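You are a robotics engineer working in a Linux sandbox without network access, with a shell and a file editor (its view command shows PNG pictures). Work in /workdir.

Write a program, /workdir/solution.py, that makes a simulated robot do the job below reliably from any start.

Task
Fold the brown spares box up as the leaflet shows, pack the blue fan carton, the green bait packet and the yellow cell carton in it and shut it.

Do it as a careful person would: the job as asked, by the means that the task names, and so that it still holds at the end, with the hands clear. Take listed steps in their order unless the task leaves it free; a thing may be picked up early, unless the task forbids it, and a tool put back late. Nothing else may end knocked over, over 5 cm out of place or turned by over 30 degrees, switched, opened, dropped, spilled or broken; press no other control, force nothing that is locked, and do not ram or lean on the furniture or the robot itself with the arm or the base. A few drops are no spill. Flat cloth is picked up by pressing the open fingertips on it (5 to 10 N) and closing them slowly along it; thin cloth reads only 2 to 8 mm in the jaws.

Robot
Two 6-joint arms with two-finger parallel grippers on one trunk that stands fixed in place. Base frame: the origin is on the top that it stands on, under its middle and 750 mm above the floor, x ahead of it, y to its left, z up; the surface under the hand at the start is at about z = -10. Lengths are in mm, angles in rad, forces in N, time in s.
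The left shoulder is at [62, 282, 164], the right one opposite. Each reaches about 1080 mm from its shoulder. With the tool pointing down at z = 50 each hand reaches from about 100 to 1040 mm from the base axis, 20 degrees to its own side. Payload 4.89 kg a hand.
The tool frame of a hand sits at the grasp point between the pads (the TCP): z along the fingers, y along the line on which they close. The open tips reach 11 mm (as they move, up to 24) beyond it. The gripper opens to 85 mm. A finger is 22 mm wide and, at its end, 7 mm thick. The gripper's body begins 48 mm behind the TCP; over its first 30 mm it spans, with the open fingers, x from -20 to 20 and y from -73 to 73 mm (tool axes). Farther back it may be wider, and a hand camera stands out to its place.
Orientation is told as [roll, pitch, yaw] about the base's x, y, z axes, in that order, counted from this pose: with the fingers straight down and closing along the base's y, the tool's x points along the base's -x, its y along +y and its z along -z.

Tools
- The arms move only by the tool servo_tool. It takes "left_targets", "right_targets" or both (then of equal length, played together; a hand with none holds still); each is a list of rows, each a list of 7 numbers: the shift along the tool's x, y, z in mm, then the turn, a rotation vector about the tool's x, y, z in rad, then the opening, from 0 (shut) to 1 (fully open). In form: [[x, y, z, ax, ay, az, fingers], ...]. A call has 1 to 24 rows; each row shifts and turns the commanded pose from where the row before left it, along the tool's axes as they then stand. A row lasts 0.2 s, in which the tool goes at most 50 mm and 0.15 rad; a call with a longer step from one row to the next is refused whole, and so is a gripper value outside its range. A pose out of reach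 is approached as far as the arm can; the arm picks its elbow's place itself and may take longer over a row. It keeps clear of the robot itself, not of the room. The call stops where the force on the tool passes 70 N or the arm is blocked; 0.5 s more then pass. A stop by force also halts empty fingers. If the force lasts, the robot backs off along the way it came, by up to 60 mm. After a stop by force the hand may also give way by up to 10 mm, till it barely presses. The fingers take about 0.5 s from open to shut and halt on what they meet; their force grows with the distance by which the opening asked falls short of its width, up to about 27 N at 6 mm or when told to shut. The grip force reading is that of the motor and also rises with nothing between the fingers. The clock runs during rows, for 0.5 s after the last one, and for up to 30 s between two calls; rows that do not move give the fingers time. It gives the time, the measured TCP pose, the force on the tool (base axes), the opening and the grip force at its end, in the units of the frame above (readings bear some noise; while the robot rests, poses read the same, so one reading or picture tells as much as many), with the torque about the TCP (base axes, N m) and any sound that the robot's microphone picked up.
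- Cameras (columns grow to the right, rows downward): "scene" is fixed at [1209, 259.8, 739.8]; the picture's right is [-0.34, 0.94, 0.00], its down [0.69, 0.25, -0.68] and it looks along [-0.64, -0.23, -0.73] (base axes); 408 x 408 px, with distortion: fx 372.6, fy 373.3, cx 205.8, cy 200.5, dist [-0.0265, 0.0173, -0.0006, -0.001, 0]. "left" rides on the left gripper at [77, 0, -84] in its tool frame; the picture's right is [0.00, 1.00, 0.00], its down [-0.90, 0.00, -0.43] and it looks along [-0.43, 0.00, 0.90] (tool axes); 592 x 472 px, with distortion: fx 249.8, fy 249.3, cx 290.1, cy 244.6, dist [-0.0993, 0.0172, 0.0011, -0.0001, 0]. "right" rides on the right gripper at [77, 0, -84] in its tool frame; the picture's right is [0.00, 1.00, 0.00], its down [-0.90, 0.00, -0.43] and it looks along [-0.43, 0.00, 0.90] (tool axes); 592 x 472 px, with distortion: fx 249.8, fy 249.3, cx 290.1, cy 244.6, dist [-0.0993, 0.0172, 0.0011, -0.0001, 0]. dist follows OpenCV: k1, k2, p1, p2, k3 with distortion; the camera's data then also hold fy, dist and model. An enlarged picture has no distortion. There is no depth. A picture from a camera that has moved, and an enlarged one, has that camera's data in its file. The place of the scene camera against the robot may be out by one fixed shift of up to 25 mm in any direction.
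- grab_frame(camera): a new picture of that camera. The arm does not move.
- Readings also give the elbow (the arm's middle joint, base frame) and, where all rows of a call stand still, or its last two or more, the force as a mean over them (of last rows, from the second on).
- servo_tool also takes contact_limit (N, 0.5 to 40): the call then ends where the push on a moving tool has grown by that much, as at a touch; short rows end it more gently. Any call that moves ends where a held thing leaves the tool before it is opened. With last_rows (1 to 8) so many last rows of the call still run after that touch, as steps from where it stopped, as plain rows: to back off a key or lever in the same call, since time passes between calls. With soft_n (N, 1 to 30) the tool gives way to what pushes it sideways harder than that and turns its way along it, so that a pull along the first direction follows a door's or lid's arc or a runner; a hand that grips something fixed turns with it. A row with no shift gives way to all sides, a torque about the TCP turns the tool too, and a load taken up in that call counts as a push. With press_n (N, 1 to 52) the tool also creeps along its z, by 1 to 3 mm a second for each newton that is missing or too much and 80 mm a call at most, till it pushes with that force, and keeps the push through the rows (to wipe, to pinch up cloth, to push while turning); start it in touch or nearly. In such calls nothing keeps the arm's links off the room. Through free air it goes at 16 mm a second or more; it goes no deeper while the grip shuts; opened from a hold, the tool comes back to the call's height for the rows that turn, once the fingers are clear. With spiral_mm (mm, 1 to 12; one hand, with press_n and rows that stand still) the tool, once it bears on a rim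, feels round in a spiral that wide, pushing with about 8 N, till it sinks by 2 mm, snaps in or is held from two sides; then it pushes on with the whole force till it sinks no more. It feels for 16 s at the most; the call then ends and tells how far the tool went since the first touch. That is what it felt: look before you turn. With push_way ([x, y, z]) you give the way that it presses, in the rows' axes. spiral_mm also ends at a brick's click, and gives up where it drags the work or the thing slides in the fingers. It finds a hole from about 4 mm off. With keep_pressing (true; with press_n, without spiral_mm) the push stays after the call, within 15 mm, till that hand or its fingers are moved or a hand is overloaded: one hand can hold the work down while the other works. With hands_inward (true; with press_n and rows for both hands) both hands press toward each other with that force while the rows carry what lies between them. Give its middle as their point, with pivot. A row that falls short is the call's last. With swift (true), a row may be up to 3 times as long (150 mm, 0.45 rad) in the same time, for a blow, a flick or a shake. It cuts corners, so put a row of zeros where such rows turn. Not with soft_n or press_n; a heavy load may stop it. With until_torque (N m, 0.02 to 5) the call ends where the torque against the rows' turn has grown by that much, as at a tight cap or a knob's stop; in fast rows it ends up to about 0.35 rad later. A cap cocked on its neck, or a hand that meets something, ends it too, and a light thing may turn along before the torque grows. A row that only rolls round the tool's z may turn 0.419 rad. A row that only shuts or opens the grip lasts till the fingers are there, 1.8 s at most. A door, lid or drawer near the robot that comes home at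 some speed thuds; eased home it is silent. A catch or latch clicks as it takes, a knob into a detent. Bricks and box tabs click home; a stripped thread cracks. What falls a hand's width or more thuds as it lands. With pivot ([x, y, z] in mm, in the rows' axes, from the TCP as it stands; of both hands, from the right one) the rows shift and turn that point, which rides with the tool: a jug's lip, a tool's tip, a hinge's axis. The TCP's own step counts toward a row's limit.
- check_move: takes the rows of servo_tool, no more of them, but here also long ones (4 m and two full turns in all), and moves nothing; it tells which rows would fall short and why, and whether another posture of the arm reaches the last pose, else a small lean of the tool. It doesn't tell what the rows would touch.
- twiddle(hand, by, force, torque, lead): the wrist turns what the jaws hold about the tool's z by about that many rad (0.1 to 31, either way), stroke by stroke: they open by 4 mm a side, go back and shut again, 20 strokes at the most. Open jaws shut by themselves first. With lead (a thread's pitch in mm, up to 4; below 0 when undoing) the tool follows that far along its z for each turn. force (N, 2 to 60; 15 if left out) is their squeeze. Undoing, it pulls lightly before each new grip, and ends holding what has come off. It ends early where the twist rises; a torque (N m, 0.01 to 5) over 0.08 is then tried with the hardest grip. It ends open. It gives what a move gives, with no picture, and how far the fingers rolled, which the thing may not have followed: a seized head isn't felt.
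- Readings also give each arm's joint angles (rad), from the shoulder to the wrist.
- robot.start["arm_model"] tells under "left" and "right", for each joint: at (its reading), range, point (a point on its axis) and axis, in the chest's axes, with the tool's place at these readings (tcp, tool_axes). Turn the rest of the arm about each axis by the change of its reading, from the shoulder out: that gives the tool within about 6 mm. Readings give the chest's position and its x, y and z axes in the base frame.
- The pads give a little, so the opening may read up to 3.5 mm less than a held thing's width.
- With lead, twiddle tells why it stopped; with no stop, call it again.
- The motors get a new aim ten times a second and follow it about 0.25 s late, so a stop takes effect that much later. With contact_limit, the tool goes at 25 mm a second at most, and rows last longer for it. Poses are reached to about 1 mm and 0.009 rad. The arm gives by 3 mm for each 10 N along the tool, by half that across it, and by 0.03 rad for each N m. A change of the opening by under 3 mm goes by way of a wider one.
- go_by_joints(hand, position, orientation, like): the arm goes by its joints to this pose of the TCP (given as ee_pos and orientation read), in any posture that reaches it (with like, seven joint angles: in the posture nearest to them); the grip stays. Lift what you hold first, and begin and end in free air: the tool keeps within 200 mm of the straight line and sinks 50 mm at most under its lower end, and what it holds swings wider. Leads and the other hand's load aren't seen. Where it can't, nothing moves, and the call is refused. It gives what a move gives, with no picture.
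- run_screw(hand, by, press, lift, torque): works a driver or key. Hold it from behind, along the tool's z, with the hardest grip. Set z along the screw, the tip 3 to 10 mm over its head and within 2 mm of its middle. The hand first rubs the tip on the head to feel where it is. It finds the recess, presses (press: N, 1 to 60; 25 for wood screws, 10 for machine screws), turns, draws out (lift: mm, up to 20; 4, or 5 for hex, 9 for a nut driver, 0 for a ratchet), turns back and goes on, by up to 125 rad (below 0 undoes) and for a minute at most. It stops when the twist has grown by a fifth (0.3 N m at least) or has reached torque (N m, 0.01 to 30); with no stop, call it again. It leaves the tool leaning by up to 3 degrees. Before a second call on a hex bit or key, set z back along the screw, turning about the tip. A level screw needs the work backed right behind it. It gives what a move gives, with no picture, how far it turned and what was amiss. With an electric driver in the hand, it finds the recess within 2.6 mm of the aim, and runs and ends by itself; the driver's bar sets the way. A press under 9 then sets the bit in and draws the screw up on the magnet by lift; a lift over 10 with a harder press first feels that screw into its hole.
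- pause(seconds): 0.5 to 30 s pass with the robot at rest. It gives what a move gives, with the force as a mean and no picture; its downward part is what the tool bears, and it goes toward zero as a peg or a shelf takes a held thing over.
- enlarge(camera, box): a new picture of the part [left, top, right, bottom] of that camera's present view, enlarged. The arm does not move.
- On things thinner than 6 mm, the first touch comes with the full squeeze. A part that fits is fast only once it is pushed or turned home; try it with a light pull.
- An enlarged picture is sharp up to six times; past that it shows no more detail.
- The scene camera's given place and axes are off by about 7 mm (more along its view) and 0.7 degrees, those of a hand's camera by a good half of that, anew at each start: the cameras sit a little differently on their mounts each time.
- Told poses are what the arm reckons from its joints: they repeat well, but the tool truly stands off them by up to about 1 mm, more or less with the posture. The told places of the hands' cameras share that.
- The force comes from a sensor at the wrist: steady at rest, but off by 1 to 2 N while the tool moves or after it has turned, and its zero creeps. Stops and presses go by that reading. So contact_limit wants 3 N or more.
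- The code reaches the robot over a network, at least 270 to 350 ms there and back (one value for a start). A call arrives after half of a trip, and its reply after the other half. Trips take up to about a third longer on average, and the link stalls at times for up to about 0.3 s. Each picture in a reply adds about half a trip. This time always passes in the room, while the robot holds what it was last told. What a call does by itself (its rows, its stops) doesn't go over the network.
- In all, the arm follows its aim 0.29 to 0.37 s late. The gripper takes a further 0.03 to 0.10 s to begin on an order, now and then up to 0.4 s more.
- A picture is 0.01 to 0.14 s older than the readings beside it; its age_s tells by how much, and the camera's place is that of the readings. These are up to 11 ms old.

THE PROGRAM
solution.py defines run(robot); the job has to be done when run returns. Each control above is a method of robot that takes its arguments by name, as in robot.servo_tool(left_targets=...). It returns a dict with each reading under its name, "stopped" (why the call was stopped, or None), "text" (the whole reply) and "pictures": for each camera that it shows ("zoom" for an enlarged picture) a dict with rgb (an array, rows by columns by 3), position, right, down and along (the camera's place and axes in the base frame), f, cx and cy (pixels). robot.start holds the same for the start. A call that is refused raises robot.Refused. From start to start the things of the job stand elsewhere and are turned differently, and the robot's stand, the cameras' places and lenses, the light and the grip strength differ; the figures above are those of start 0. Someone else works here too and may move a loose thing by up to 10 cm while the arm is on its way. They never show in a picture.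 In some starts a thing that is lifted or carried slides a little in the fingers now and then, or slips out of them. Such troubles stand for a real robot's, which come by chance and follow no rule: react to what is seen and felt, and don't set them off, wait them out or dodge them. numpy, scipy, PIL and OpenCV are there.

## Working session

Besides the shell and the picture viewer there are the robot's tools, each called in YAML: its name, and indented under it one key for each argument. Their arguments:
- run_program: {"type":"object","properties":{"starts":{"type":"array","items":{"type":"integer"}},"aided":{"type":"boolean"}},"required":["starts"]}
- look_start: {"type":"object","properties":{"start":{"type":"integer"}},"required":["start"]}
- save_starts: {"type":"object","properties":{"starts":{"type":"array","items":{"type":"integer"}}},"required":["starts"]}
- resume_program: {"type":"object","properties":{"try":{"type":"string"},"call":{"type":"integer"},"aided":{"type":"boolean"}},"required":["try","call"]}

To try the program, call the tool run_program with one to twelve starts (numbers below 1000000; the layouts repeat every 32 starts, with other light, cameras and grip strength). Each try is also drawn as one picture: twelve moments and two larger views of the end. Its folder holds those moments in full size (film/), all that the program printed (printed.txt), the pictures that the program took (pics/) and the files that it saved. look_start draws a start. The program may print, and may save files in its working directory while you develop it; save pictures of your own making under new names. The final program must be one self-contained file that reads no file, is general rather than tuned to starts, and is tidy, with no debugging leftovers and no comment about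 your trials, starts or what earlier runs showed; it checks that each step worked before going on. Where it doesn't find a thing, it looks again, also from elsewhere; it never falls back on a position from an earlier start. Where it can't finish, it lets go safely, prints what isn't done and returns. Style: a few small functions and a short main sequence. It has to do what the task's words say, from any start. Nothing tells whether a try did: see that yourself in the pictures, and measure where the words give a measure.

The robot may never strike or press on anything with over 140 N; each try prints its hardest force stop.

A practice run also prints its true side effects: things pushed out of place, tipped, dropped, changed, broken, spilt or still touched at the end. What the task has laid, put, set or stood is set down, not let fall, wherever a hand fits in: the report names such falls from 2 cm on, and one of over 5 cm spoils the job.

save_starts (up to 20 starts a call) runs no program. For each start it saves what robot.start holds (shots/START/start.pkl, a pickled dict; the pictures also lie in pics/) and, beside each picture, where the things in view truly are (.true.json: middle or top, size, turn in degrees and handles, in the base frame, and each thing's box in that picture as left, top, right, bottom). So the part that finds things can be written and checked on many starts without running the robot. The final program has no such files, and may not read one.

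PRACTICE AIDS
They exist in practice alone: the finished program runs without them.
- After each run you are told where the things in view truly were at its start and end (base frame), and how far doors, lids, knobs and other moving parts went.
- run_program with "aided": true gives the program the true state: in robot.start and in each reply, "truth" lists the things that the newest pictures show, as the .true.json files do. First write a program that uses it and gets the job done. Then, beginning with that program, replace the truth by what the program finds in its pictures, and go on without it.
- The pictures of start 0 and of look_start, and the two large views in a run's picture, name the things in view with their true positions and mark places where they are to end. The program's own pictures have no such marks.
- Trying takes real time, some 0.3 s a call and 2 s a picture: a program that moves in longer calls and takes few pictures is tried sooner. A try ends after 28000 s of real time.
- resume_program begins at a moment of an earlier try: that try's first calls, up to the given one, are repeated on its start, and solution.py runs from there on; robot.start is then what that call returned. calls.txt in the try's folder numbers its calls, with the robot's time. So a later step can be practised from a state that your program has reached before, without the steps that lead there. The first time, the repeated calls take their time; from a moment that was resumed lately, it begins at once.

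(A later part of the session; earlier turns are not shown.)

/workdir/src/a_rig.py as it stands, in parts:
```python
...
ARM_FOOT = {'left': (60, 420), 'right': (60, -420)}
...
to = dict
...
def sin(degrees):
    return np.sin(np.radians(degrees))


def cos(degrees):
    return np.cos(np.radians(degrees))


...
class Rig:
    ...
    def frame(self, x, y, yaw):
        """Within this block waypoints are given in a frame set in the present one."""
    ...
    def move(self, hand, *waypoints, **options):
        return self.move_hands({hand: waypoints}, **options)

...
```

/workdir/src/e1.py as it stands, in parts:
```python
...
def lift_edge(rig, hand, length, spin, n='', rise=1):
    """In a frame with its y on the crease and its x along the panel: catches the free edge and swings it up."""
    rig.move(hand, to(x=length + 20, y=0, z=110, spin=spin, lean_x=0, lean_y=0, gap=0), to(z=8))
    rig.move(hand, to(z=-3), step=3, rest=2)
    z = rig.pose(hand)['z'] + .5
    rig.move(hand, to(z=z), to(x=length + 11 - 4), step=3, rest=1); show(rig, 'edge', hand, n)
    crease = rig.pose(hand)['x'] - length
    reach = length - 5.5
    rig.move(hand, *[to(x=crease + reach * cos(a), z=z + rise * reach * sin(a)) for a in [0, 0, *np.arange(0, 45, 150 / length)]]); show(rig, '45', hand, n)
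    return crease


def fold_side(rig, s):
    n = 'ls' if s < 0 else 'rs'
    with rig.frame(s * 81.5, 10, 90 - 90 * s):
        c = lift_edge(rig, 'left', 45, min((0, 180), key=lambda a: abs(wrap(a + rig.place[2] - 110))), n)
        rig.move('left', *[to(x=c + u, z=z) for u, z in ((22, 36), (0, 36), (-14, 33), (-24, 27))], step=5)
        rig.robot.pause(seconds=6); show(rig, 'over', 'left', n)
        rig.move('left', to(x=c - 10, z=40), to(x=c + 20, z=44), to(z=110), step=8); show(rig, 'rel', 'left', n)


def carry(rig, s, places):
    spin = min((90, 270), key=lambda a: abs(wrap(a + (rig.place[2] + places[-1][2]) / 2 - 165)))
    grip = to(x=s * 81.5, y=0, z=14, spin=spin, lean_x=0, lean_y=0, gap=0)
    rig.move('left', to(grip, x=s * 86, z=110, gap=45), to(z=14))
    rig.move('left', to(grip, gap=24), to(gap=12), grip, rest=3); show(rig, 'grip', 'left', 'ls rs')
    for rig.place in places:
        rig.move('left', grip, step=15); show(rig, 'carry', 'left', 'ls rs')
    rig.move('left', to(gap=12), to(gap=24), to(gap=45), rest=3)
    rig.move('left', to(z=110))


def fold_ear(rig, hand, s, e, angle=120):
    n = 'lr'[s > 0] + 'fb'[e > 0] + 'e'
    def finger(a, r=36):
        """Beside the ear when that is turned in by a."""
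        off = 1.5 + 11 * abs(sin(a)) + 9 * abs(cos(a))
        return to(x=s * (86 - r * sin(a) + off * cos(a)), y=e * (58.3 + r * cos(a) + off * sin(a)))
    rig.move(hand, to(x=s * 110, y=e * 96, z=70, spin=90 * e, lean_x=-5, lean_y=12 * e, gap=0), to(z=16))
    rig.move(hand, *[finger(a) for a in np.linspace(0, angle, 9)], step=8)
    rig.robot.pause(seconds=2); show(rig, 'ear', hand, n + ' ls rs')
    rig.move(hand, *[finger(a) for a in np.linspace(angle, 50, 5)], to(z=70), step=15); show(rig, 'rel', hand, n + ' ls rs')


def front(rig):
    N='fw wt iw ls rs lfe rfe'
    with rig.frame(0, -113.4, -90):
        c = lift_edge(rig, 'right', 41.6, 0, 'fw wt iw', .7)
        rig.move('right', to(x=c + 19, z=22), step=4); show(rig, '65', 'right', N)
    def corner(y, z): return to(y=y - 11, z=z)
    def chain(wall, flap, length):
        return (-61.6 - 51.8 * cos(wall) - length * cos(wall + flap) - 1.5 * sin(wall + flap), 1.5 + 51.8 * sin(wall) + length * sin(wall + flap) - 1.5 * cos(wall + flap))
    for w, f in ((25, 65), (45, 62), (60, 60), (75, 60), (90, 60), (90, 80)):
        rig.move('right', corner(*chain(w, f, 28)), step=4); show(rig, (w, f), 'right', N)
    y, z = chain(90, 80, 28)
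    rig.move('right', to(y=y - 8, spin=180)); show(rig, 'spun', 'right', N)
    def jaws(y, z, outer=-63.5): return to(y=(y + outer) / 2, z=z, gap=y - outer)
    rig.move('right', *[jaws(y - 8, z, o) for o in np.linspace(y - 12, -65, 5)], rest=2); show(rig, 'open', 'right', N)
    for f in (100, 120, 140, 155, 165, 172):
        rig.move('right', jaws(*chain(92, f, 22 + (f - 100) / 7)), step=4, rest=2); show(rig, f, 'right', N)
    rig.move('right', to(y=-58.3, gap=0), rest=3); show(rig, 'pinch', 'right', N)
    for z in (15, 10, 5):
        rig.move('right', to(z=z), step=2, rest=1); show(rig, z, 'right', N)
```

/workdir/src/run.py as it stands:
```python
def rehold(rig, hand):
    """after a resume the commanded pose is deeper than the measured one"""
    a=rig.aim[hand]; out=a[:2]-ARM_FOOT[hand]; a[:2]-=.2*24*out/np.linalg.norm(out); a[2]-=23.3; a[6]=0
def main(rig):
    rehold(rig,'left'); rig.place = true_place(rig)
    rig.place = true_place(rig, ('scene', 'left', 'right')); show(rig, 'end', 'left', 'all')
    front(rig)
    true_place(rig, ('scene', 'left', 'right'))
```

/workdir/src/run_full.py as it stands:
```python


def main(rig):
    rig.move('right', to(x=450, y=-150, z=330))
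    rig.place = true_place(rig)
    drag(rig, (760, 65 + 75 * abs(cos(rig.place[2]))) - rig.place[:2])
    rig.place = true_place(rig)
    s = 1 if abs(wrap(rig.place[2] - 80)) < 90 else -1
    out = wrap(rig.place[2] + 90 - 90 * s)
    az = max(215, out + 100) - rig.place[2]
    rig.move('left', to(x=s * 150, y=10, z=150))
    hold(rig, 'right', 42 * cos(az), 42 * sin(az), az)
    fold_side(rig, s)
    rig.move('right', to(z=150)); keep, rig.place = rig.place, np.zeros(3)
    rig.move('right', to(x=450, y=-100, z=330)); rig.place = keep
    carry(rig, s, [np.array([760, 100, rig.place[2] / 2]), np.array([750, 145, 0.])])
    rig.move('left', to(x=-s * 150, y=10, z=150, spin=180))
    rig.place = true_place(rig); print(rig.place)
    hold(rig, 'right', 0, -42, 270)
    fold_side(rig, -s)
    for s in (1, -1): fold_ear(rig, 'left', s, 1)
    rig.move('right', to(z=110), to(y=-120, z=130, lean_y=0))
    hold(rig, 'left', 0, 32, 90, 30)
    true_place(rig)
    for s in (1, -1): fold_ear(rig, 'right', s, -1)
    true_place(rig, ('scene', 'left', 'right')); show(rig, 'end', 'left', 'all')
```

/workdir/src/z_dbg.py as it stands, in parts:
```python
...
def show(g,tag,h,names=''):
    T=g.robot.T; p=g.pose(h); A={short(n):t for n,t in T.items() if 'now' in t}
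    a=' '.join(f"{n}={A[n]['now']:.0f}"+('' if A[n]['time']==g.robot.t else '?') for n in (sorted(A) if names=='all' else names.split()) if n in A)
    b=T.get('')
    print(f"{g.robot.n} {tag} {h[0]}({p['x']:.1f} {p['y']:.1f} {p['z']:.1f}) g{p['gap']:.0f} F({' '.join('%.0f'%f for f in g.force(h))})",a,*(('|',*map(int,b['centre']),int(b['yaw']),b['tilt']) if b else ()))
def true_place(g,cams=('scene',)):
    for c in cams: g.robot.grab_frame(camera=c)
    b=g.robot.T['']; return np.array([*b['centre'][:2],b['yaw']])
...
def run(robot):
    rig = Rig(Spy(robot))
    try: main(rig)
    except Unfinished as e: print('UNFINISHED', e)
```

View /workdir/runs/022_start25/film.png

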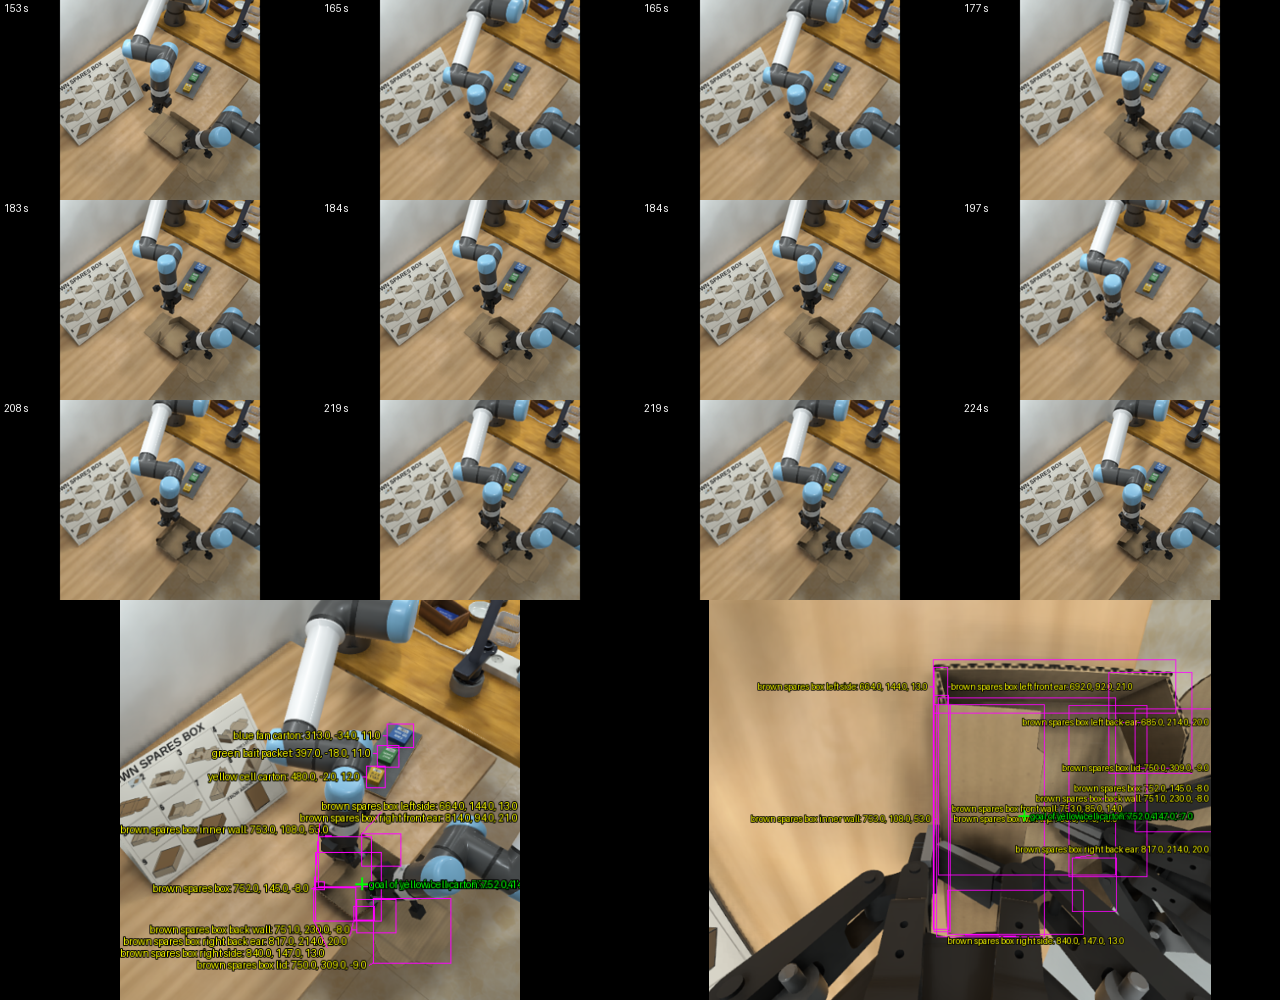

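```bash
cd /workdir && python3 - <<'EOF'
s=open('src/e1.py').read()
s=s[:s.index('def front')]+'''def front(rig):
    N='fw wt iw ls rs lfe rfe'
    with rig.frame(0, -113.4, -90):
        c = lift_edge(rig, 'right', 41.6, 0, 'fw wt iw', .7); show(rig, 'h', 'left')
        rig.move('right', to(x=c + 24, z=22), to(x=c + 8, z=28), step=4); show(rig, '65', 'right', N); show(rig, 'h', 'left')
    rig.place = true_place(rig, ('scene', 'left', 'right'))
    def corner(y, z, lean): return to(y=y - 11 * cos(lean), z=z - 11 * sin(lean), lean_y=-lean)
    def chain(wall, flap, length):
        return (-61.6 - 51.8 * cos(wall) - length * cos(wall + flap), 1.5 + 51.8 * sin(wall) + length * sin(wall + flap))
    for w, f, l in ((20, 72, 0), (45, 66, 8), (60, 62, 16), (75, 62, 24), (90, 62, 25), (90, 72, 25)):
        rig.move('right', corner(*chain(w, f, 33), l), step=4); show(rig, (w, f), 'right', N)
    y, z = chain(90, 72, 25)
    rig.move('right', to(y=y, z=z, spin=180)); show(rig, 'spun', 'right', N)
    def jaws(y, z, lean, outer=-63.5):
        gap = (y - outer) / cos(lean)
        return to(y=(y + outer) / 2, z=z - gap / 2 * sin(lean), gap=gap, lean_y=-lean)
    rig.move('right', *[jaws(y, z, 25, o) for o in np.linspace(y - 4, -67, 7)], rest=2); show(rig, 'open', 'right', N)
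    for f, l in ((90, 20), (110, 12), (130, 5), (145, 0), (160, 0), (170, 0)):
        rig.move('right', jaws(*chain(92, f, 30), l), step=4, rest=2); show(rig, f, 'right', N)
    rig.move('right', to(y=-58.3, gap=0), rest=3); show(rig, 'pinch', 'right', N)
    for z in (18, 13, 8):
        rig.move('right', to(z=z), step=2, rest=1); show(rig, z, 'right', N)
'''
open('src/e1.py','w').write(s)
EOF
cat src/a_rig.py src/z_dbg.py src/e1.py src/run.py > solution.py
```

```text
(no output)
```

resume_program:
  try: "021_start25"
  call: 60
  aided: true

```text
start 25: the program ran to its end; ended at 241 s after 33 calls; force stops 0; side effects: spares box is still touched; spares box roll is still touched; spares box inner is still touched; picture: runs/023_start25/film.png
truly, at the start (base frame, mm): brown spares box middle [703.0, 31.0, -8.0], turned -90.0 degrees; blue fan carton middle [313.0, -34.0, 11.0], turned -82.0 degrees; brown spares box inside top [704.0, 31.0, -7.0], turned -90.0 degrees; green bait packet middle [397.0, -18.0, 11.0], turned -79.0 degrees; yellow cell carton middle [480.0, -2.0, 12.0], turned -76.0 degrees; brown spares box right front ear middle [615.0, -73.0, -8.0], turned to -0.0 degrees (shut 90.0, open 0.0); brown spares box left front ear middle [616.0, 135.0, -8.0], turned to -0.0 degrees (shut 90.0, open 0.0); narrow parts board middle [397.0, -18.0, -4.0], turned -79.0 degrees; brown spares box left side middle [703.0, 135.0, -8.0], turned to -0.0 degrees (shut 90.0, open 0.0); brown spares box right side middle [702.0, -73.0, -8.0], turned to -0.0 degrees (shut 90.0, open 0.0); brown spares box inner wall middle [567.0, 31.0, -8.0], turned to 0.0 degrees (shut 90.0, open 0.0); brown spares box wall top middle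 [592.0, 31.0, -8.0], turned to -0.0 degrees (shut 90.0, open 0.0); brown spares box front wall middle [618.0, 31.0, -8.0], turned to -0.0 degrees (shut 90.0, open 0.0); box leaflet middle [864.0, -276.0, 123.0], turned 174.0 degrees; brown spares box left back ear middle [787.0, 135.0, -8.0], turned to 0.0 degrees (shut 90.0, open 0.0); brown spares box right back ear middle [786.0, -73.0, -8.0], turned to 0.0 degrees (shut 90.0, open 0.0)
truly, at the end (base frame, mm): brown spares box middle [753.0, 145.0, -9.0], turned 1.0 degrees; blue fan carton middle [313.0, -34.0, 11.0], turned -82.0 degrees; brown spares box inside top [753.0, 147.0, -7.0], turned 1.0 degrees; green bait packet middle [397.0, -18.0, 11.0], turned -79.0 degrees; yellow cell carton middle [480.0, -2.0, 12.0], turned -76.0 degrees; brown spares box wall top middle [754.0, 87.0, 36.0], turned to 96.1 degrees (shut 90.0, open 0.0); brown spares box inner wall middle [753.0, 112.0, 34.0], turned to -2.1 degrees (shut 90.0, open 0.0); brown spares box back wall middle [751.0, 229.0, -8.0], turned to 1.2 degrees (shut 90.0, open 0.0); brown spares box front wall middle [754.0, 83.0, 14.0], turned to 89.8 degrees (shut 90.0, open 0.0); brown spares box right back ear middle [809.0, 214.0, 13.0], turned to 67.1 degrees (shut 90.0, open 0.0); brown spares box left back ear middle [694.0, 213.0, 13.0], turned to 63.6 degrees (shut 90.0, open 0.0); brown spares box left front ear middle [699.0, 97.0, 13.0], turned to 113.8 degrees (shut 90.0, open 0.0); brown spares box right front ear middle [808.0, 99.0, 13.0], turned to 114.0 degrees (shut 90.0, open 0.0); brown spares box right side middle [834.0, 146.0, 14.0], turned to 91.7 degrees (shut 90.0, open 0.0); brown spares box left side middle [672.0,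 144.0, 14.0], turned to 91.7 degrees (shut 90.0, open 0.0); brown spares box lid middle [750.0, 308.0, -7.0], turned to -0.6 degrees (shut 90.0, open 0.0)
truly, parts that move: brown spares box right front ear turns from 90 (shut) to 0 (open) degrees: -0 at the start, -0 to 114.2 on the way, 114 at the end; brown spares box left front ear turns from 90 (shut) to 0 (open) degrees: -0 at the start, -0 to 114 on the way, 113.8 at the end; brown spares box left side turns from 90 (shut) to 0 (open) degrees: -0 at the start, -0 to 91.7 on the way, 91.7 at the end; brown spares box right side turns from 90 (shut) to 0 (open) degrees: -0 at the start, -0 to 91.7 on the way, 91.7 at the end; brown spares box inner wall turns from 90 (shut) to 0 (open) degrees: 0 at the start, -2.1 to 80.5 on the way, -2.1 at the end; brown spares box wall top turns from 90 (shut) to 0 (open) degrees: -0 at the start, -0 to 96.1 on the way, 96.1 at the end; brown spares box front wall turns from 90 (shut) to 0 (open) degrees: -0 at the start, -0.2 to 95.5 on the way, 89.8 at the end; brown spares box left back ear turns from 90 (shut) to 0 (open) degrees: 0 at the start, 0 to 63.7 on the way, 63.6 at the end
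4 end l(2.7 34.1 7.6) g0 F(-4 -3 51) bw=1 fw=0 iw=-0 l=-1 lbe=64 lfe=66 ls=76 rbe=67 rfe=66 rs=77 wt=-0 | 751 143 -9 0 0
7 edge r(54.0 0.3 -0.2) g0 F(15 -0 2) fw=0 wt=-0 iw=-0 | 751 143 -9 0 0
8 45 r(47.7 1.4 19.8) g0 F(24 0 6) fw=-0 wt=12 iw=14 | 752 145 -9 1 0
8 h l(-149.5 3.6 7.8) g0 F(-3 -3 50)  | 752 145 -9 1 0
9 65 r(21.8 0.3 28.4) g0 F(5 2 1) fw=5 wt=12 iw=56 ls=76 rs=77 lfe=66 rfe=66 | 752 145 -9 1 0
9 h l(-150.4 3.8 7.6) g0 F(-4 -3 50)  | 752 145 -9 1 0
13 (20, 72) r(-2.5 -119.9 52.1) g0 F(2 -3 -1) fw=27 wt=11 iw=51 ls=76 rs=77 lfe=66 rfe=66 | 752 145 -9 1 0
14 (45, 66) r(-2.5 -97.6 67.1) g0 F(3 -3 -1) fw=52 wt=9 iw=45 ls=70 rs=71 lfe=72 rfe=73 | 752 145 -9 1 0
15 (60, 62) r(-2.6 -80.5 71.8) g0 F(3 -3 -0) fw=66 wt=8 iw=43 ls=68 rs=69 lfe=79 rfe=79 | 752 145 -9 1 0
16 (75, 62) r(-2.6 -60.9 70.0) g0 F(2 -2 1) fw=80 wt=8 iw=44 ls=68 rs=69 lfe=85 rfe=86 | 752 145 -9 1 0
17 (90, 62) r(-2.6 -42.7 64.8) g0 F(2 -3 2) fw=95 wt=8 iw=44 ls=69 rs=70 lfe=104 rfe=104 | 752 145 -9 1 0
18 (90, 72) r(-2.4 -40.0 61.6) g0 F(1 -2 6) fw=95 wt=9 iw=50 ls=71 rs=71 lfe=106 rfe=106 | 752 145 -9 1 0
19 spun r(-2.3 -38.0 63.0) g0 F(-2 -2 4) fw=95 wt=10 iw=49 ls=71 rs=71 lfe=106 rfe=106 | 752 145 -9 1 0
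20 open r(-2.4 -51.4 56.8) g32 F(-1 -0 5) fw=94 wt=10 iw=50 ls=72 rs=72 lfe=103 rfe=103 | 752 145 -9 1 0
21 90 r(-2.1 -45.8 53.2) g37 F(-4 -2 12) fw=95 wt=13 iw=56 ls=73 rs=73 lfe=108 rfe=108 | 752 145 -9 1 0
22 110 r(-2.0 -45.1 53.2) g34 F(-5 2 25) fw=96 wt=13 iw=62 ls=74 rs=74 lfe=110 rfe=110 | 752 145 -9 1 0
23 130 r(-1.9 -46.3 53.4) g28 F(-8 2 35) fw=95 wt=13 iw=67 ls=76 rs=76 lfe=111 rfe=111 | 752 145 -9 1 0
24 145 r(-1.8 -46.4 51.1) g23 F(-5 10 38) fw=94 wt=12 iw=79 ls=79 rs=79 lfe=111 rfe=111 | 752 145 -9 1 0
25 160 r(-1.2 -49.7 51.2) g17 F(-6 10 44) fw=93 wt=12 iw=80 ls=80 rs=80 lfe=110 rfe=110 | 752 145 -9 1 0
26 170 r(-0.8 -53.0 51.6) g10 F(-6 7 48) fw=93 wt=14 iw=80 ls=81 rs=81 lfe=111 rfe=111 | 752 145 -9 1 0
27 pinch r(-0.6 -53.2 51.5) g8 F(-5 3 47) fw=93 wt=21 iw=75 ls=82 rs=82 lfe=112 rfe=112 | 753 145 -9 1 0
28 18 r(-0.1 -53.8 46.3) g0 F(-5 3 49) fw=90 wt=96 iw=-2 ls=92 rs=92 lfe=114 rfe=114 | 753 145 -9 1 0
29 13 r(0.1 -53.9 46.2) g0 F(-7 1 58) fw=90 wt=96 iw=-2 ls=92 rs=92 lfe=114 rfe=114 | 753 145 -9 1 0
30 8 r(0.2 -53.9 46.2) g0 F(-10 -0 66) fw=90 wt=96 iw=-2 ls=92 rs=92 lfe=114 rfe=114 | 753 145 -9 1 0
```

```bash
cd /workdir && python3 - <<'EOF'
s=open('src/e1.py').read()
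s=s[:s.index('    for w, f, l in')]+'''    for w, f, l in ((20, 72, 0), (45, 68, 10), (65, 68, 20), (76, 74, 25), (78, 88, 25)):
        rig.move('right', corner(*chain(w, f, 33), l), step=4); show(rig, (w, f), 'right', N)
    y, z = chain(78, 90, 25)
    rig.move('right', to(y=y, z=z, spin=180)); show(rig, 'spun', 'right', N)
    def jaws(y, z, lean, outer):
        gap = (y - outer) / cos(lean)
        return to(y=(y + outer) / 2, z=z - gap / 2 * sin(lean), gap=gap, lean_y=-lean)
    rig.move('right', *[jaws(y, z, 25, o) for o in np.linspace(y - 4, -78, 7)], rest=2); show(rig, 'open', 'right', N)
    for f, l, o in ((105, 20, -76), (120, 12, -73), (135, 5, -70), (150, 0, -68), (163, 0, -67), (173, 0, -66)):
        rig.move('right', jaws(*chain(82, f, 28), l, o), step=4, rest=2); show(rig, f, 'right', N)
    rig.move('right', to(y=-59, gap=0), rest=3); show(rig, 'pinch', 'right', N)
    for z in (18, 13, 8):
        rig.move('right', to(z=z), step=2, rest=1); show(rig, z, 'right', N)
'''
open('src/e1.py','w').write(s)
EOF
cat src/a_rig.py src/z_dbg.py src/e1.py src/run.py > solution.py
```

```text
(no output)
```

resume_program:
  try: "021_start25"
  call: 60
  aided: true

```text
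start 25: the program ran to its end; ended at 231 s after 26 calls; force stops 0; side effects: spares box is still touched; spares box inner is still touched; picture: runs/024_start25/film.png
truly, at the start (base frame, mm): brown spares box middle [703.0, 31.0, -8.0], turned -90.0 degrees; blue fan carton middle [313.0, -34.0, 11.0], turned -82.0 degrees; brown spares box inside top [704.0, 31.0, -7.0], turned -90.0 degrees; green bait packet middle [397.0, -18.0, 11.0], turned -79.0 degrees; yellow cell carton middle [480.0, -2.0, 12.0], turned -76.0 degrees; brown spares box right front ear middle [615.0, -73.0, -8.0], turned to -0.0 degrees (shut 90.0, open 0.0); brown spares box left front ear middle [616.0, 135.0, -8.0], turned to -0.0 degrees (shut 90.0, open 0.0); narrow parts board middle [397.0, -18.0, -4.0], turned -79.0 degrees; brown spares box left side middle [703.0, 135.0, -8.0], turned to -0.0 degrees (shut 90.0, open 0.0); brown spares box right side middle [702.0, -73.0, -8.0], turned to -0.0 degrees (shut 90.0, open 0.0); brown spares box inner wall middle [567.0, 31.0, -8.0], turned to 0.0 degrees (shut 90.0, open 0.0); brown spares box wall top middle [592.0, 31.0, -8.0], turned to -0.0 degrees (shut 90.0, open 0.0); brown spares box front wall middle [618.0, 31.0, -8.0], turned to -0.0 degrees (shut 90.0, open 0.0); box leaflet middle [864.0, -276.0, 123.0], turned 174.0 degrees; brown spares box left back ear middle [787.0, 135.0, -8.0], turned to 0.0 degrees (shut 90.0, open 0.0); brown spares box right back ear middle [786.0, -73.0, -8.0], turned to 0.0 degrees (shut 90.0, open 0.0)
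truly, at the end (base frame, mm): brown spares box middle [753.0, 145.0, -8.0], turned 1.0 degrees; blue fan carton middle [313.0, -34.0, 11.0], turned -82.0 degrees; brown spares box inside top [752.0, 147.0, -7.0], turned 1.0 degrees; green bait packet middle [397.0, -18.0, 11.0], turned -79.0 degrees; yellow cell carton middle [480.0, -2.0, 12.0], turned -76.0 degrees; brown spares box wall top middle [753.0, 78.0, 39.0], turned to 44.3 degrees (shut 90.0, open 0.0); brown spares box inner wall middle [753.0, 101.0, 36.0], turned to 70.7 degrees (shut 90.0, open 0.0); brown spares box back wall middle [751.0, 229.0, -8.0], turned to 0.2 degrees (shut 90.0, open 0.0); brown spares box front wall middle [753.0, 79.0, 14.0], turned to 79.9 degrees (shut 90.0, open 0.0); brown spares box right back ear middle [812.0, 214.0, 16.0], turned to 67.1 degrees (shut 90.0, open 0.0); brown spares box left back ear middle [691.0, 214.0, 16.0], turned to 63.6 degrees (shut 90.0, open 0.0); brown spares box left front ear middle [698.0, 85.0, 17.0], turned to 88.1 degrees (shut 90.0, open 0.0); brown spares box right front ear middle [808.0, 87.0, 17.0], turned to 88.1 degrees (shut 90.0, open 0.0); brown spares box right side middle [836.0, 146.0, 14.0], turned to 84.8 degrees (shut 90.0, open 0.0); brown spares box left side middle [669.0, 144.0, 14.0], turned to 84.8 degrees (shut 90.0, open 0.0); brown spares box lid middle [750.0, 308.0, -9.0], turned to -0.6 degrees (shut 90.0, open 0.0)
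truly, parts that move: brown spares box right front ear turns from 90 (shut) to 0 (open) degrees: -0 at the start, -0 to 116.9 on the way, 88.1 at the end; brown spares box left front ear turns from 90 (shut) to 0 (open) degrees: -0 at the start, -0 to 115.9 on the way, 88.1 at the end; brown spares box left side turns from 90 (shut) to 0 (open) degrees: -0 at the start, -0 to 85.2 on the way, 84.8 at the end; brown spares box right side turns from 90 (shut) to 0 (open) degrees: -0 at the start, -0 to 85.2 on the way, 84.8 at the end; brown spares box inner wall turns from 90 (shut) to 0 (open) degrees: 0 at the start, 0 to 76.4 on the way, 70.7 at the end; brown spares box wall top turns from 90 (shut) to 0 (open) degrees: -0 at the start, -0 to 44.8 on the way, 44.3 at the end; brown spares box front wall turns from 90 (shut) to 0 (open) degrees: -0 at the start, -0.2 to 97.2 on the way, 79.9 at the end; brown spares box left back ear turns from 90 (shut) to 0 (open) degrees: 0 at the start, 0 to 63.7 on the way, 63.6 at the end
4 end l(2.7 34.1 7.6) g0 F(-4 -3 51) bw=1 fw=0 iw=-0 l=-1 lbe=64 lfe=66 ls=76 rbe=67 rfe=66 rs=77 wt=-0 | 751 143 -9 0 0
7 edge r(54.1 0.2 -0.1) g0 F(14 1 2) fw=0 wt=-0 iw=-0 | 751 143 -9 0 0
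8 45 r(47.7 1.6 20.0) g0 F(24 1 6) fw=-0 wt=12 iw=14 | 752 145 -9 1 0
8 h l(-149.6 3.6 7.8) g0 F(-2 -3 50)  | 752 145 -9 1 0
9 65 r(21.7 0.8 28.5) g0 F(5 2 1) fw=5 wt=13 iw=55 ls=76 rs=77 lfe=66 rfe=66 | 752 145 -9 1 0
9 h l(-150.3 3.6 7.6) g0 F(-4 -3 50)  | 752 145 -9 1 0
13 (20, 72) r(-2.8 -120.2 51.9) g0 F(2 -3 -2) fw=26 wt=11 iw=52 ls=76 rs=77 lfe=66 rfe=66 | 752 145 -9 1 0
14 (45, 68) r(-3.0 -96.3 66.3) g0 F(3 -3 0) fw=51 wt=10 iw=47 ls=70 rs=71 lfe=72 rfe=73 | 752 145 -9 1 0
15 (65, 68) r(-3.1 -71.8 69.3) g0 F(3 -3 1) fw=72 wt=9 iw=46 ls=68 rs=69 lfe=82 rfe=82 | 752 145 -9 1 0
16 (76, 74) r(-3.4 -55.5 64.5) g0 F(3 -2 3) fw=83 wt=10 iw=50 ls=68 rs=69 lfe=90 rfe=89 | 752 145 -9 1 0
17 (78, 88) r(-3.3 -49.8 60.6) g0 F(-0 -1 10) fw=87 wt=11 iw=56 ls=70 rs=70 lfe=97 rfe=96 | 752 145 -9 1 0
18 spun r(-3.6 -48.2 59.7) g0 F(-2 -2 5) fw=94 wt=8 iw=46 ls=71 rs=71 lfe=102 rfe=102 | 752 145 -9 1 0
19 open r(-3.4 -62.7 53.0) g33 F(-2 -1 5) fw=94 wt=9 iw=47 ls=71 rs=71 lfe=102 rfe=102 | 752 145 -9 1 0
20 105 r(-3.2 -58.4 50.3) g38 F(-4 -3 13) fw=97 wt=13 iw=52 ls=72 rs=71 lfe=113 rfe=114 | 752 145 -9 1 0
21 120 r(-2.9 -55.9 52.2) g32 F(-6 -1 23) fw=97 wt=14 iw=54 ls=72 rs=71 lfe=114 rfe=115 | 752 145 -9 1 0
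22 135 r(-2.9 -54.3 53.8) g25 F(-8 1 34) fw=97 wt=16 iw=57 ls=73 rs=73 lfe=116 rfe=117 | 752 145 -9 1 0
23 150 r(-3.0 -52.3 53.8) g18 F(-6 9 39) fw=96 wt=16 iw=62 ls=75 rs=74 lfe=116 rfe=117 | 752 145 -9 1 0
24 163 r(-2.8 -54.3 54.4) g12 F(-7 10 47) fw=90 wt=16 iw=69 ls=75 rs=75 lfe=109 rfe=110 | 752 145 -9 1 0
25 173 r(-2.4 -60.4 54.4) g0 F(-10 -0 52) fw=78 wt=17 iw=76 ls=75 rs=75 lfe=94 rfe=96 | 752 145 -9 1 0
  ! 26 ['stopped in row 4 (right hand): the held thing left the tool; the commanded pose is now the measured one']
UNFINISHED stop
```

```bash
cd /workdir
cat > src/run.py <<'EOF'
def rehold(rig, hand):
    """after a resume the commanded pose is deeper than the measured one"""
    a=rig.aim[hand]; out=a[:2]-ARM_FOOT[hand]; a[:2]-=.2*24*out/np.linalg.norm(out); a[2]-=23.3; a[6]=0
def main(rig):
    rehold(rig,'right'); rig.place = true_place(rig, ('scene', 'left', 'right')); N='rs rbe rfe fw bw'
    with rig.frame(81.5, 10, 0):
        for a in (135, 145, 155, 165, 175):
            rig.move('left', to(z=44), to(x=1, z=40), to(x=11 + 38 * cos(a), z=2 + 38 * sin(a)), step=6)
            rig.state = rig.robot.pause(seconds=8); show(rig, a, 'left', N)
            rig.move('left', to(x=1, z=40), to(x=31, z=44), step=8); show(rig, 'rel', 'left', N)
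    rig.move('left', to(z=90))
    for a in (120, 140, 150): fold_ear(rig, 'left', 1, 1, a)
EOF
cat src/a_rig.py src/z_dbg.py src/e1.py src/run.py > solution.py
```

```text
(no output)
```

resume_program:
  try: "019_start25"
  call: 39
  aided: true

```text
start 25: the program ran to its end; ended at 239 s after 31 calls; force stops 0; side effects: spares box is still touched; picture: runs/025_start25/film.png
truly, at the start (base frame, mm): brown spares box middle [703.0, 31.0, -8.0], turned -90.0 degrees; blue fan carton middle [313.0, -34.0, 11.0], turned -82.0 degrees; brown spares box inside top [704.0, 31.0, -7.0], turned -90.0 degrees; green bait packet middle [397.0, -18.0, 11.0], turned -79.0 degrees; yellow cell carton middle [480.0, -2.0, 12.0], turned -76.0 degrees; brown spares box right front ear middle [615.0, -73.0, -8.0], turned to -0.0 degrees (shut 90.0, open 0.0); brown spares box left front ear middle [616.0, 135.0, -8.0], turned to -0.0 degrees (shut 90.0, open 0.0); narrow parts board middle [397.0, -18.0, -4.0], turned -79.0 degrees; brown spares box left side middle [703.0, 135.0, -8.0], turned to -0.0 degrees (shut 90.0, open 0.0); brown spares box right side middle [702.0, -73.0, -8.0], turned to -0.0 degrees (shut 90.0, open 0.0); brown spares box inner wall middle [567.0, 31.0, -8.0], turned to 0.0 degrees (shut 90.0, open 0.0); brown spares box wall top middle [592.0, 31.0, -8.0], turned to -0.0 degrees (shut 90.0, open 0.0); brown spares box front wall middle [618.0, 31.0, -8.0], turned to -0.0 degrees (shut 90.0, open 0.0); box leaflet middle [864.0, -276.0, 123.0], turned 174.0 degrees; brown spares box left back ear middle [787.0, 135.0, -8.0], turned to 0.0 degrees (shut 90.0, open 0.0); brown spares box right back ear middle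 [786.0, -73.0, -8.0], turned to 0.0 degrees (shut 90.0, open 0.0)
truly, at the end (base frame, mm): brown spares box middle [743.0, 124.0, -8.0], turned 4.0 degrees; blue fan carton middle [313.0, -34.0, 11.0], turned -82.0 degrees; brown spares box inside top [743.0, 125.0, -7.0], turned 4.0 degrees; green bait packet middle [397.0, -18.0, 11.0], turned -79.0 degrees; yellow cell carton middle [480.0, -2.0, 12.0], turned -76.0 degrees; brown spares box front wall middle [749.0, 39.0, -8.0], turned to 1.0 degrees (shut 90.0, open 0.0); brown spares box wall top middle [751.0, 14.0, -8.0], turned to 1.3 degrees (shut 90.0, open 0.0); brown spares box right side middle [827.0, 129.0, 14.0], turned to 83.1 degrees (shut 90.0, open 0.0); brown spares box right back ear middle [798.0, 185.0, 17.0], turned to 91.9 degrees (shut 90.0, open 0.0); brown spares box inner wall middle [752.0, -12.0, -7.0], turned to -0.0 degrees (shut 90.0, open 0.0); brown spares box left side middle [657.0, 118.0, 14.0], turned to 76.6 degrees (shut 90.0, open 0.0); brown spares box right front ear middle [852.0, 52.0, 11.0], turned to -43.4 degrees (shut 90.0, open 0.0); brown spares box left front ear middle [662.0, 31.0, 13.0], turned to -0.1 degrees (shut 90.0, open 0.0); brown spares box right lid wing middle [825.0, 295.0, -9.0], turned to 0.0 degrees (shut 90.0, open 0.0); brown spares box back wall middle [738.0, 208.0, -8.0], turned to 0.0 degrees (shut 90.0, open 0.0); brown spares box lid middle [732.0, 286.0, -9.0], turned to -1.0 degrees (shut 90.0, open 0.0)
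truly, parts that move: brown spares box right front ear turns from 90 (shut) to 0 (open) degrees: -0 at the start, -77.4 to 0.4 on the way, -43.4 at the end; brown spares box left front ear turns from 90 (shut) to 0 (open) degrees: -0 at the start, -0.1 to 0.3 on the way, -0.1 at the end; brown spares box left side turns from 90 (shut) to 0 (open) degrees: -0 at the start, -0 to 131 on the way, 76.6 at the end; brown spares box right side turns from 90 (shut) to 0 (open) degrees: -0 at the start, -0 to 160.3 on the way, 83.1 at the end; brown spares box inner wall turns from 90 (shut) to 0 (open) degrees: 0 at the start, 0 to 0 on the way, -0 at the end; brown spares box wall top turns from 90 (shut) to 0 (open) degrees: -0 at the start, -0 to 1.3 on the way, 1.3 at the end; brown spares box front wall turns from 90 (shut) to 0 (open) degrees: -0 at the start, -0 to 1.3 on the way, 1 at the end; brown spares box left back ear turns from 90 (shut) to 0 (open) degrees: 0 at the start, 0 to 0.6 on the way, 0.2 at the end
5 135 l(-14.8 -0.5 29.5) g0 F(3 -0 1) rs=134 rbe=-0 rfe=-0 fw=0 bw=-0 | 752 143 -8 1 0
6 rel l(31.5 -0.2 44.4) g0 F(-0 0 -0) rs=80 rbe=-0 rfe=-0 fw=0 bw=-0 | 752 143 -8 1 0
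8 145 l(-17.5 -0.5 25.7) g0 F(6 0 3) rs=141 rbe=-14 rfe=-14 fw=0 bw=-0 | 751 143 -8 1 0
9 rel l(31.6 -1.0 43.2) g0 F(-0 0 -0) rs=84 rbe=-1 rfe=-1 fw=0 bw=-0 | 751 143 -8 1 0
11 155 l(-19.3 -0.7 22.5) g0 F(9 1 6) rs=147 rbe=-28 rfe=-28 fw=0 bw=0 | 751 143 -8 1 0
12 rel l(31.7 -1.3 43.7) g0 F(-0 0 -0) rs=87 rbe=-13 rfe=-13 fw=0 bw=0 | 751 143 -8 1 0
14 165 l(-22.6 -1.2 15.7) g0 F(7 0 6) rs=158 rbe=-71 rfe=-71 fw=0 bw=0 | 751 143 -8 1 0
15 rel l(31.5 -1.2 43.5) g0 F(-1 0 -1) rs=94 rbe=-39 rfe=-39 fw=0 bw=0 | 751 143 -8 1 0
17 175 l(-21.1 -1.5 13.4) g0 F(11 1 14) rs=160 rbe=-77 rfe=-77 fw=0 bw=0 | 750 143 -9 2 0
18 rel l(32.1 -1.7 44.1) g0 F(-0 0 0) rs=96 rbe=-44 rfe=-44 fw=0 bw=0 | 750 143 -8 2 0
22 ear l(56.0 58.7 26.6) g0 F(16 14 15) rbe=-19 ls=76 rs=145 | 749 136 -9 3 0
23 rel l(69.5 92.4 70.1) g0 F(0 1 -2) rbe=-8 ls=76 rs=96 | 748 140 -8 5 0
26 ear l(51.5 39.7 16.6) g0 F(-1 2 -1) rbe=133 ls=77 rs=86 | 743 122 -8 4 0
27 rel l(69.4 92.6 70.5) g0 F(0 1 -2) rbe=75 ls=77 rs=85 | 743 122 -8 4 0
30 ear l(55.6 33.7 16.6) g0 F(-1 2 -2) rbe=161 ls=77 rs=83 | 743 123 -8 4 0
31 rel l(69.9 93.0 70.6) g0 F(0 1 -2) rbe=92 ls=77 rs=83 | 743 124 -8 4 0
```

```bash
cd /workdir && python3 - <<'EOF'
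s=open('src/e1.py').read()
s=s.replace("((22, 36), (0, 36), (-14, 33), (-24, 27))]","((22, 36), (0, 36), (-14, 35), (-27, 29), (-35, 17))]").replace("pause(seconds=6)","pause(seconds=8)")
s=s.replace("rig.move('left', to(grip, x=s * 86, z=110, gap=45), to(z=14))","rig.move('left', to(grip, z=110, gap=45), to(z=14))")
s=s.replace("to(x=s * 110, y=e * 96, z=70, spin=90 * e, lean_x=-5, lean_y=12 * e, gap=0)","to(x=s * 122, y=e * 72, z=70, spin=90 * e, lean_x=0, lean_y=8 * e, gap=0)").replace("np.linspace(0, angle, 9)","np.linspace(-20, angle, 9)").replace("(86 - r * sin(a)","(82 - r * sin(a)").replace("angle=120","angle=125").replace("pause(seconds=2)","pause(seconds=4)")
s=s[:s.index('def front')]+'''def front(rig):
    N='fw wt iw ls rs lfe rfe'
    with rig.frame(0, -61.6, -90):
        c = lift_edge(rig, 'right', 93.4, 0, 'fw wt iw')
    rig.place = true_place(rig, ('scene', 'left', 'right'))
    def corner(y, z, lean): return to(y=y - 11 * cos(lean), z=z - 11 * sin(lean), lean_y=-lean)
    def chain(wall, flap, length):
        return (-61.6 - 45 * cos(wall) - length * cos(wall + flap), 1.5 + 45 * sin(wall) + length * sin(wall + flap))
    for w, f, l in ((28, 50, 0), (45, 50, 10), (65, 50, 20), (80, 55, 25), (84, 70, 25), (86, 85, 20), (87, 95, 15)):
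        rig.move('right', corner(*chain(w, f, 38), l), step=4); show(rig, (w, f), 'right', N)
'''
open('src/e1.py','w').write(s)
s=open('src/run_full.py').read()
s=s.replace("np.array([760, 100, rig.place[2] / 2]), np.array([750, 145, 0.])","np.array([760, 100, rig.place[2] / 2 - 10]), np.array([750, 130, -20.])")
s+="    front(rig)\n"
open('src/run_full.py','w').write(s)
EOF
cat src/a_rig.py src/z_dbg.py src/e1.py src/run_full.py > solution.py
```

```text
(no output)
```

run_program:
  starts: [25]
  aided: true

```text
start 25: the program ran to its end; ended at 84 s after 28 calls; force stops 0; side effects: none; picture: runs/026_start25/film.png
truly, at the start (base frame, mm): brown spares box middle [703.0, 31.0, -8.0], turned -90.0 degrees; blue fan carton middle [313.0, -34.0, 11.0], turned -82.0 degrees; brown spares box inside top [704.0, 31.0, -7.0], turned -90.0 degrees; green bait packet middle [397.0, -18.0, 11.0], turned -79.0 degrees; yellow cell carton middle [480.0, -2.0, 12.0], turned -76.0 degrees; brown spares box right front ear middle [615.0, -73.0, -8.0], turned to -0.0 degrees (shut 90.0, open 0.0); brown spares box left front ear middle [616.0, 135.0, -8.0], turned to -0.0 degrees (shut 90.0, open 0.0); narrow parts board middle [397.0, -18.0, -4.0], turned -79.0 degrees; brown spares box left side middle [703.0, 135.0, -8.0], turned to -0.0 degrees (shut 90.0, open 0.0); brown spares box right side middle [702.0, -73.0, -8.0], turned to -0.0 degrees (shut 90.0, open 0.0); brown spares box inner wall middle [567.0, 31.0, -8.0], turned to 0.0 degrees (shut 90.0, open 0.0); brown spares box wall top middle [592.0, 31.0, -8.0], turned to -0.0 degrees (shut 90.0, open 0.0); brown spares box front wall middle [618.0, 31.0, -8.0], turned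 to -0.0 degrees (shut 90.0, open 0.0); box leaflet middle [864.0, -276.0, 123.0], turned 174.0 degrees; brown spares box left back ear middle [787.0, 135.0, -8.0], turned to 0.0 degrees (shut 90.0, open 0.0); brown spares box right back ear middle [786.0, -73.0, -8.0], turned to 0.0 degrees (shut 90.0, open 0.0)
truly, at the end (base frame, mm): brown spares box middle [749.0, 129.0, -8.0], turned -20.0 degrees; blue fan carton middle [313.0, -34.0, 11.0], turned -82.0 degrees; brown spares box inside top [750.0, 131.0, -7.0], turned -20.0 degrees; green bait packet middle [397.0, -18.0, 11.0], turned -79.0 degrees; yellow cell carton middle [480.0, -2.0, 12.0], turned -76.0 degrees; brown spares box right side middle [847.0, 93.0, -8.0], turned to 0.4 degrees (shut 90.0, open 0.0); brown spares box right back ear middle [876.0, 172.0, -8.0], turned to 0.3 degrees (shut 90.0, open 0.0); brown spares box right front ear middle [817.0, 12.0, -8.0], turned to 0.1 degrees (shut 90.0, open 0.0); brown spares box back wall middle [779.0, 208.0, -8.0], turned to -0.2 degrees (shut 90.0, open 0.0); brown spares box right lid wing middle [894.0, 253.0, -9.0], turned to 0.1 degrees (shut 90.0, open 0.0); brown spares box front wall middle [720.0, 50.0, -8.0], turned to 0.2 degrees (shut 90.0, open 0.0); brown spares box wall top middle [712.0, 26.0, -8.0], turned to -0.0 degrees (shut 90.0, open 0.0); brown spares box inner wall middle [703.0, 2.0, -8.0], turned to -0.0 degrees (shut 90.0, open 0.0); brown spares box lid middle [806.0, 283.0, -9.0], turned to 0.1 degrees (shut 90.0, open 0.0); brown spares box left side middle [673.0, 158.0, 14.0], turned to 88.9 degrees (shut 90.0, open 0.0); brown spares box left back ear middle [692.0, 238.0, 14.0], turned to -21.4 degrees (shut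 90.0, open 0.0)
truly, parts that move: brown spares box right front ear turns from 90 (shut) to 0 (open) degrees: -0 at the start, -0 to 0.1 on the way, 0.1 at the end; brown spares box left front ear turns from 90 (shut) to 0 (open) degrees: -0 at the start, -44 to -0 on the way, -21.4 at the end; brown spares box left side turns from 90 (shut) to 0 (open) degrees: -0 at the start, -0 to 150.4 on the way, 88.9 at the end; brown spares box right side turns from 90 (shut) to 0 (open) degrees: -0 at the start, -0 to 0.4 on the way, 0.4 at the end; brown spares box inner wall turns from 90 (shut) to 0 (open) degrees: 0 at the start, 0 to 0 on the way, -0 at the end; brown spares box wall top turns from 90 (shut) to 0 (open) degrees: -0 at the start, -0 to -0 on the way, -0 at the end; brown spares box front wall turns from 90 (shut) to 0 (open) degrees: -0 at the start, -0 to 0.2 on the way, 0.2 at the end; brown spares box left back ear turns from 90 (shut) to 0 (open) degrees: 0 at the start, -44 to 0.3 on the way, -21.4 at the end
12 hold r(24.3 -34.1 7.3) g0 F(-6 4 39)  | 759 62 -8 -91 0
15 edge l(55.9 -0.1 0.5) g0 F(9 2 -1) ls=-0 | 759 62 -8 -91 0
16 45 l(44.6 -0.6 30.0) g0 F(11 -2 1) ls=40 | 759 61 -8 -92 0
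18 over l(-20.5 -0.3 24.8) g0 F(9 4 12) ls=150 | 759 61 -9 -92 0
19 rel l(31.1 0.2 109.4) g0 F(1 -0 -2) ls=89 | 759 61 -8 -92 0
23 grip l(-82.0 -0.2 13.4) g3 F(0 -0 -1) ls=90 rs=0 | 758 62 -8 -91 0
24 carry l(-82.0 0.6 13.5) g3 F(0 -0 0) ls=90 rs=0 | 760 100 -8 -56 0
25 carry l(-81.9 0.6 13.7) g3 F(-0 -0 1) ls=90 rs=0 | 750 129 -8 -20 0
  ! 28 ['left hand out of reach, approached as far as the arm can: row 12 (row 12: joint 3 at its end (1 is at the shoulder); short by 5.0 ']
UNFINISHED stop
```

```bash
cd /workdir && python3 - <<'EOF'
s=open('src/e1.py').read()
s=s.replace("y=0, z=110, spin=spin","y=0, z=75, spin=spin").replace("to(x=c + 20, z=44), to(z=110)","to(x=c + 10, z=44), to(z=80)")
open('src/e1.py','w').write(s)
s=open('src/run_full.py').read()
s=s.replace("to(x=-s * 150, y=10, z=150, spin=180)","to(x=-s * 140, y=40, z=90, spin=180)").replace("[750, 130, -20.]","[720, 130, -20.]")
open('src/run_full.py','w').write(s)
EOF
cat src/a_rig.py src/z_dbg.py src/e1.py src/run_full.py > solution.py
```

```text
(no output)
```

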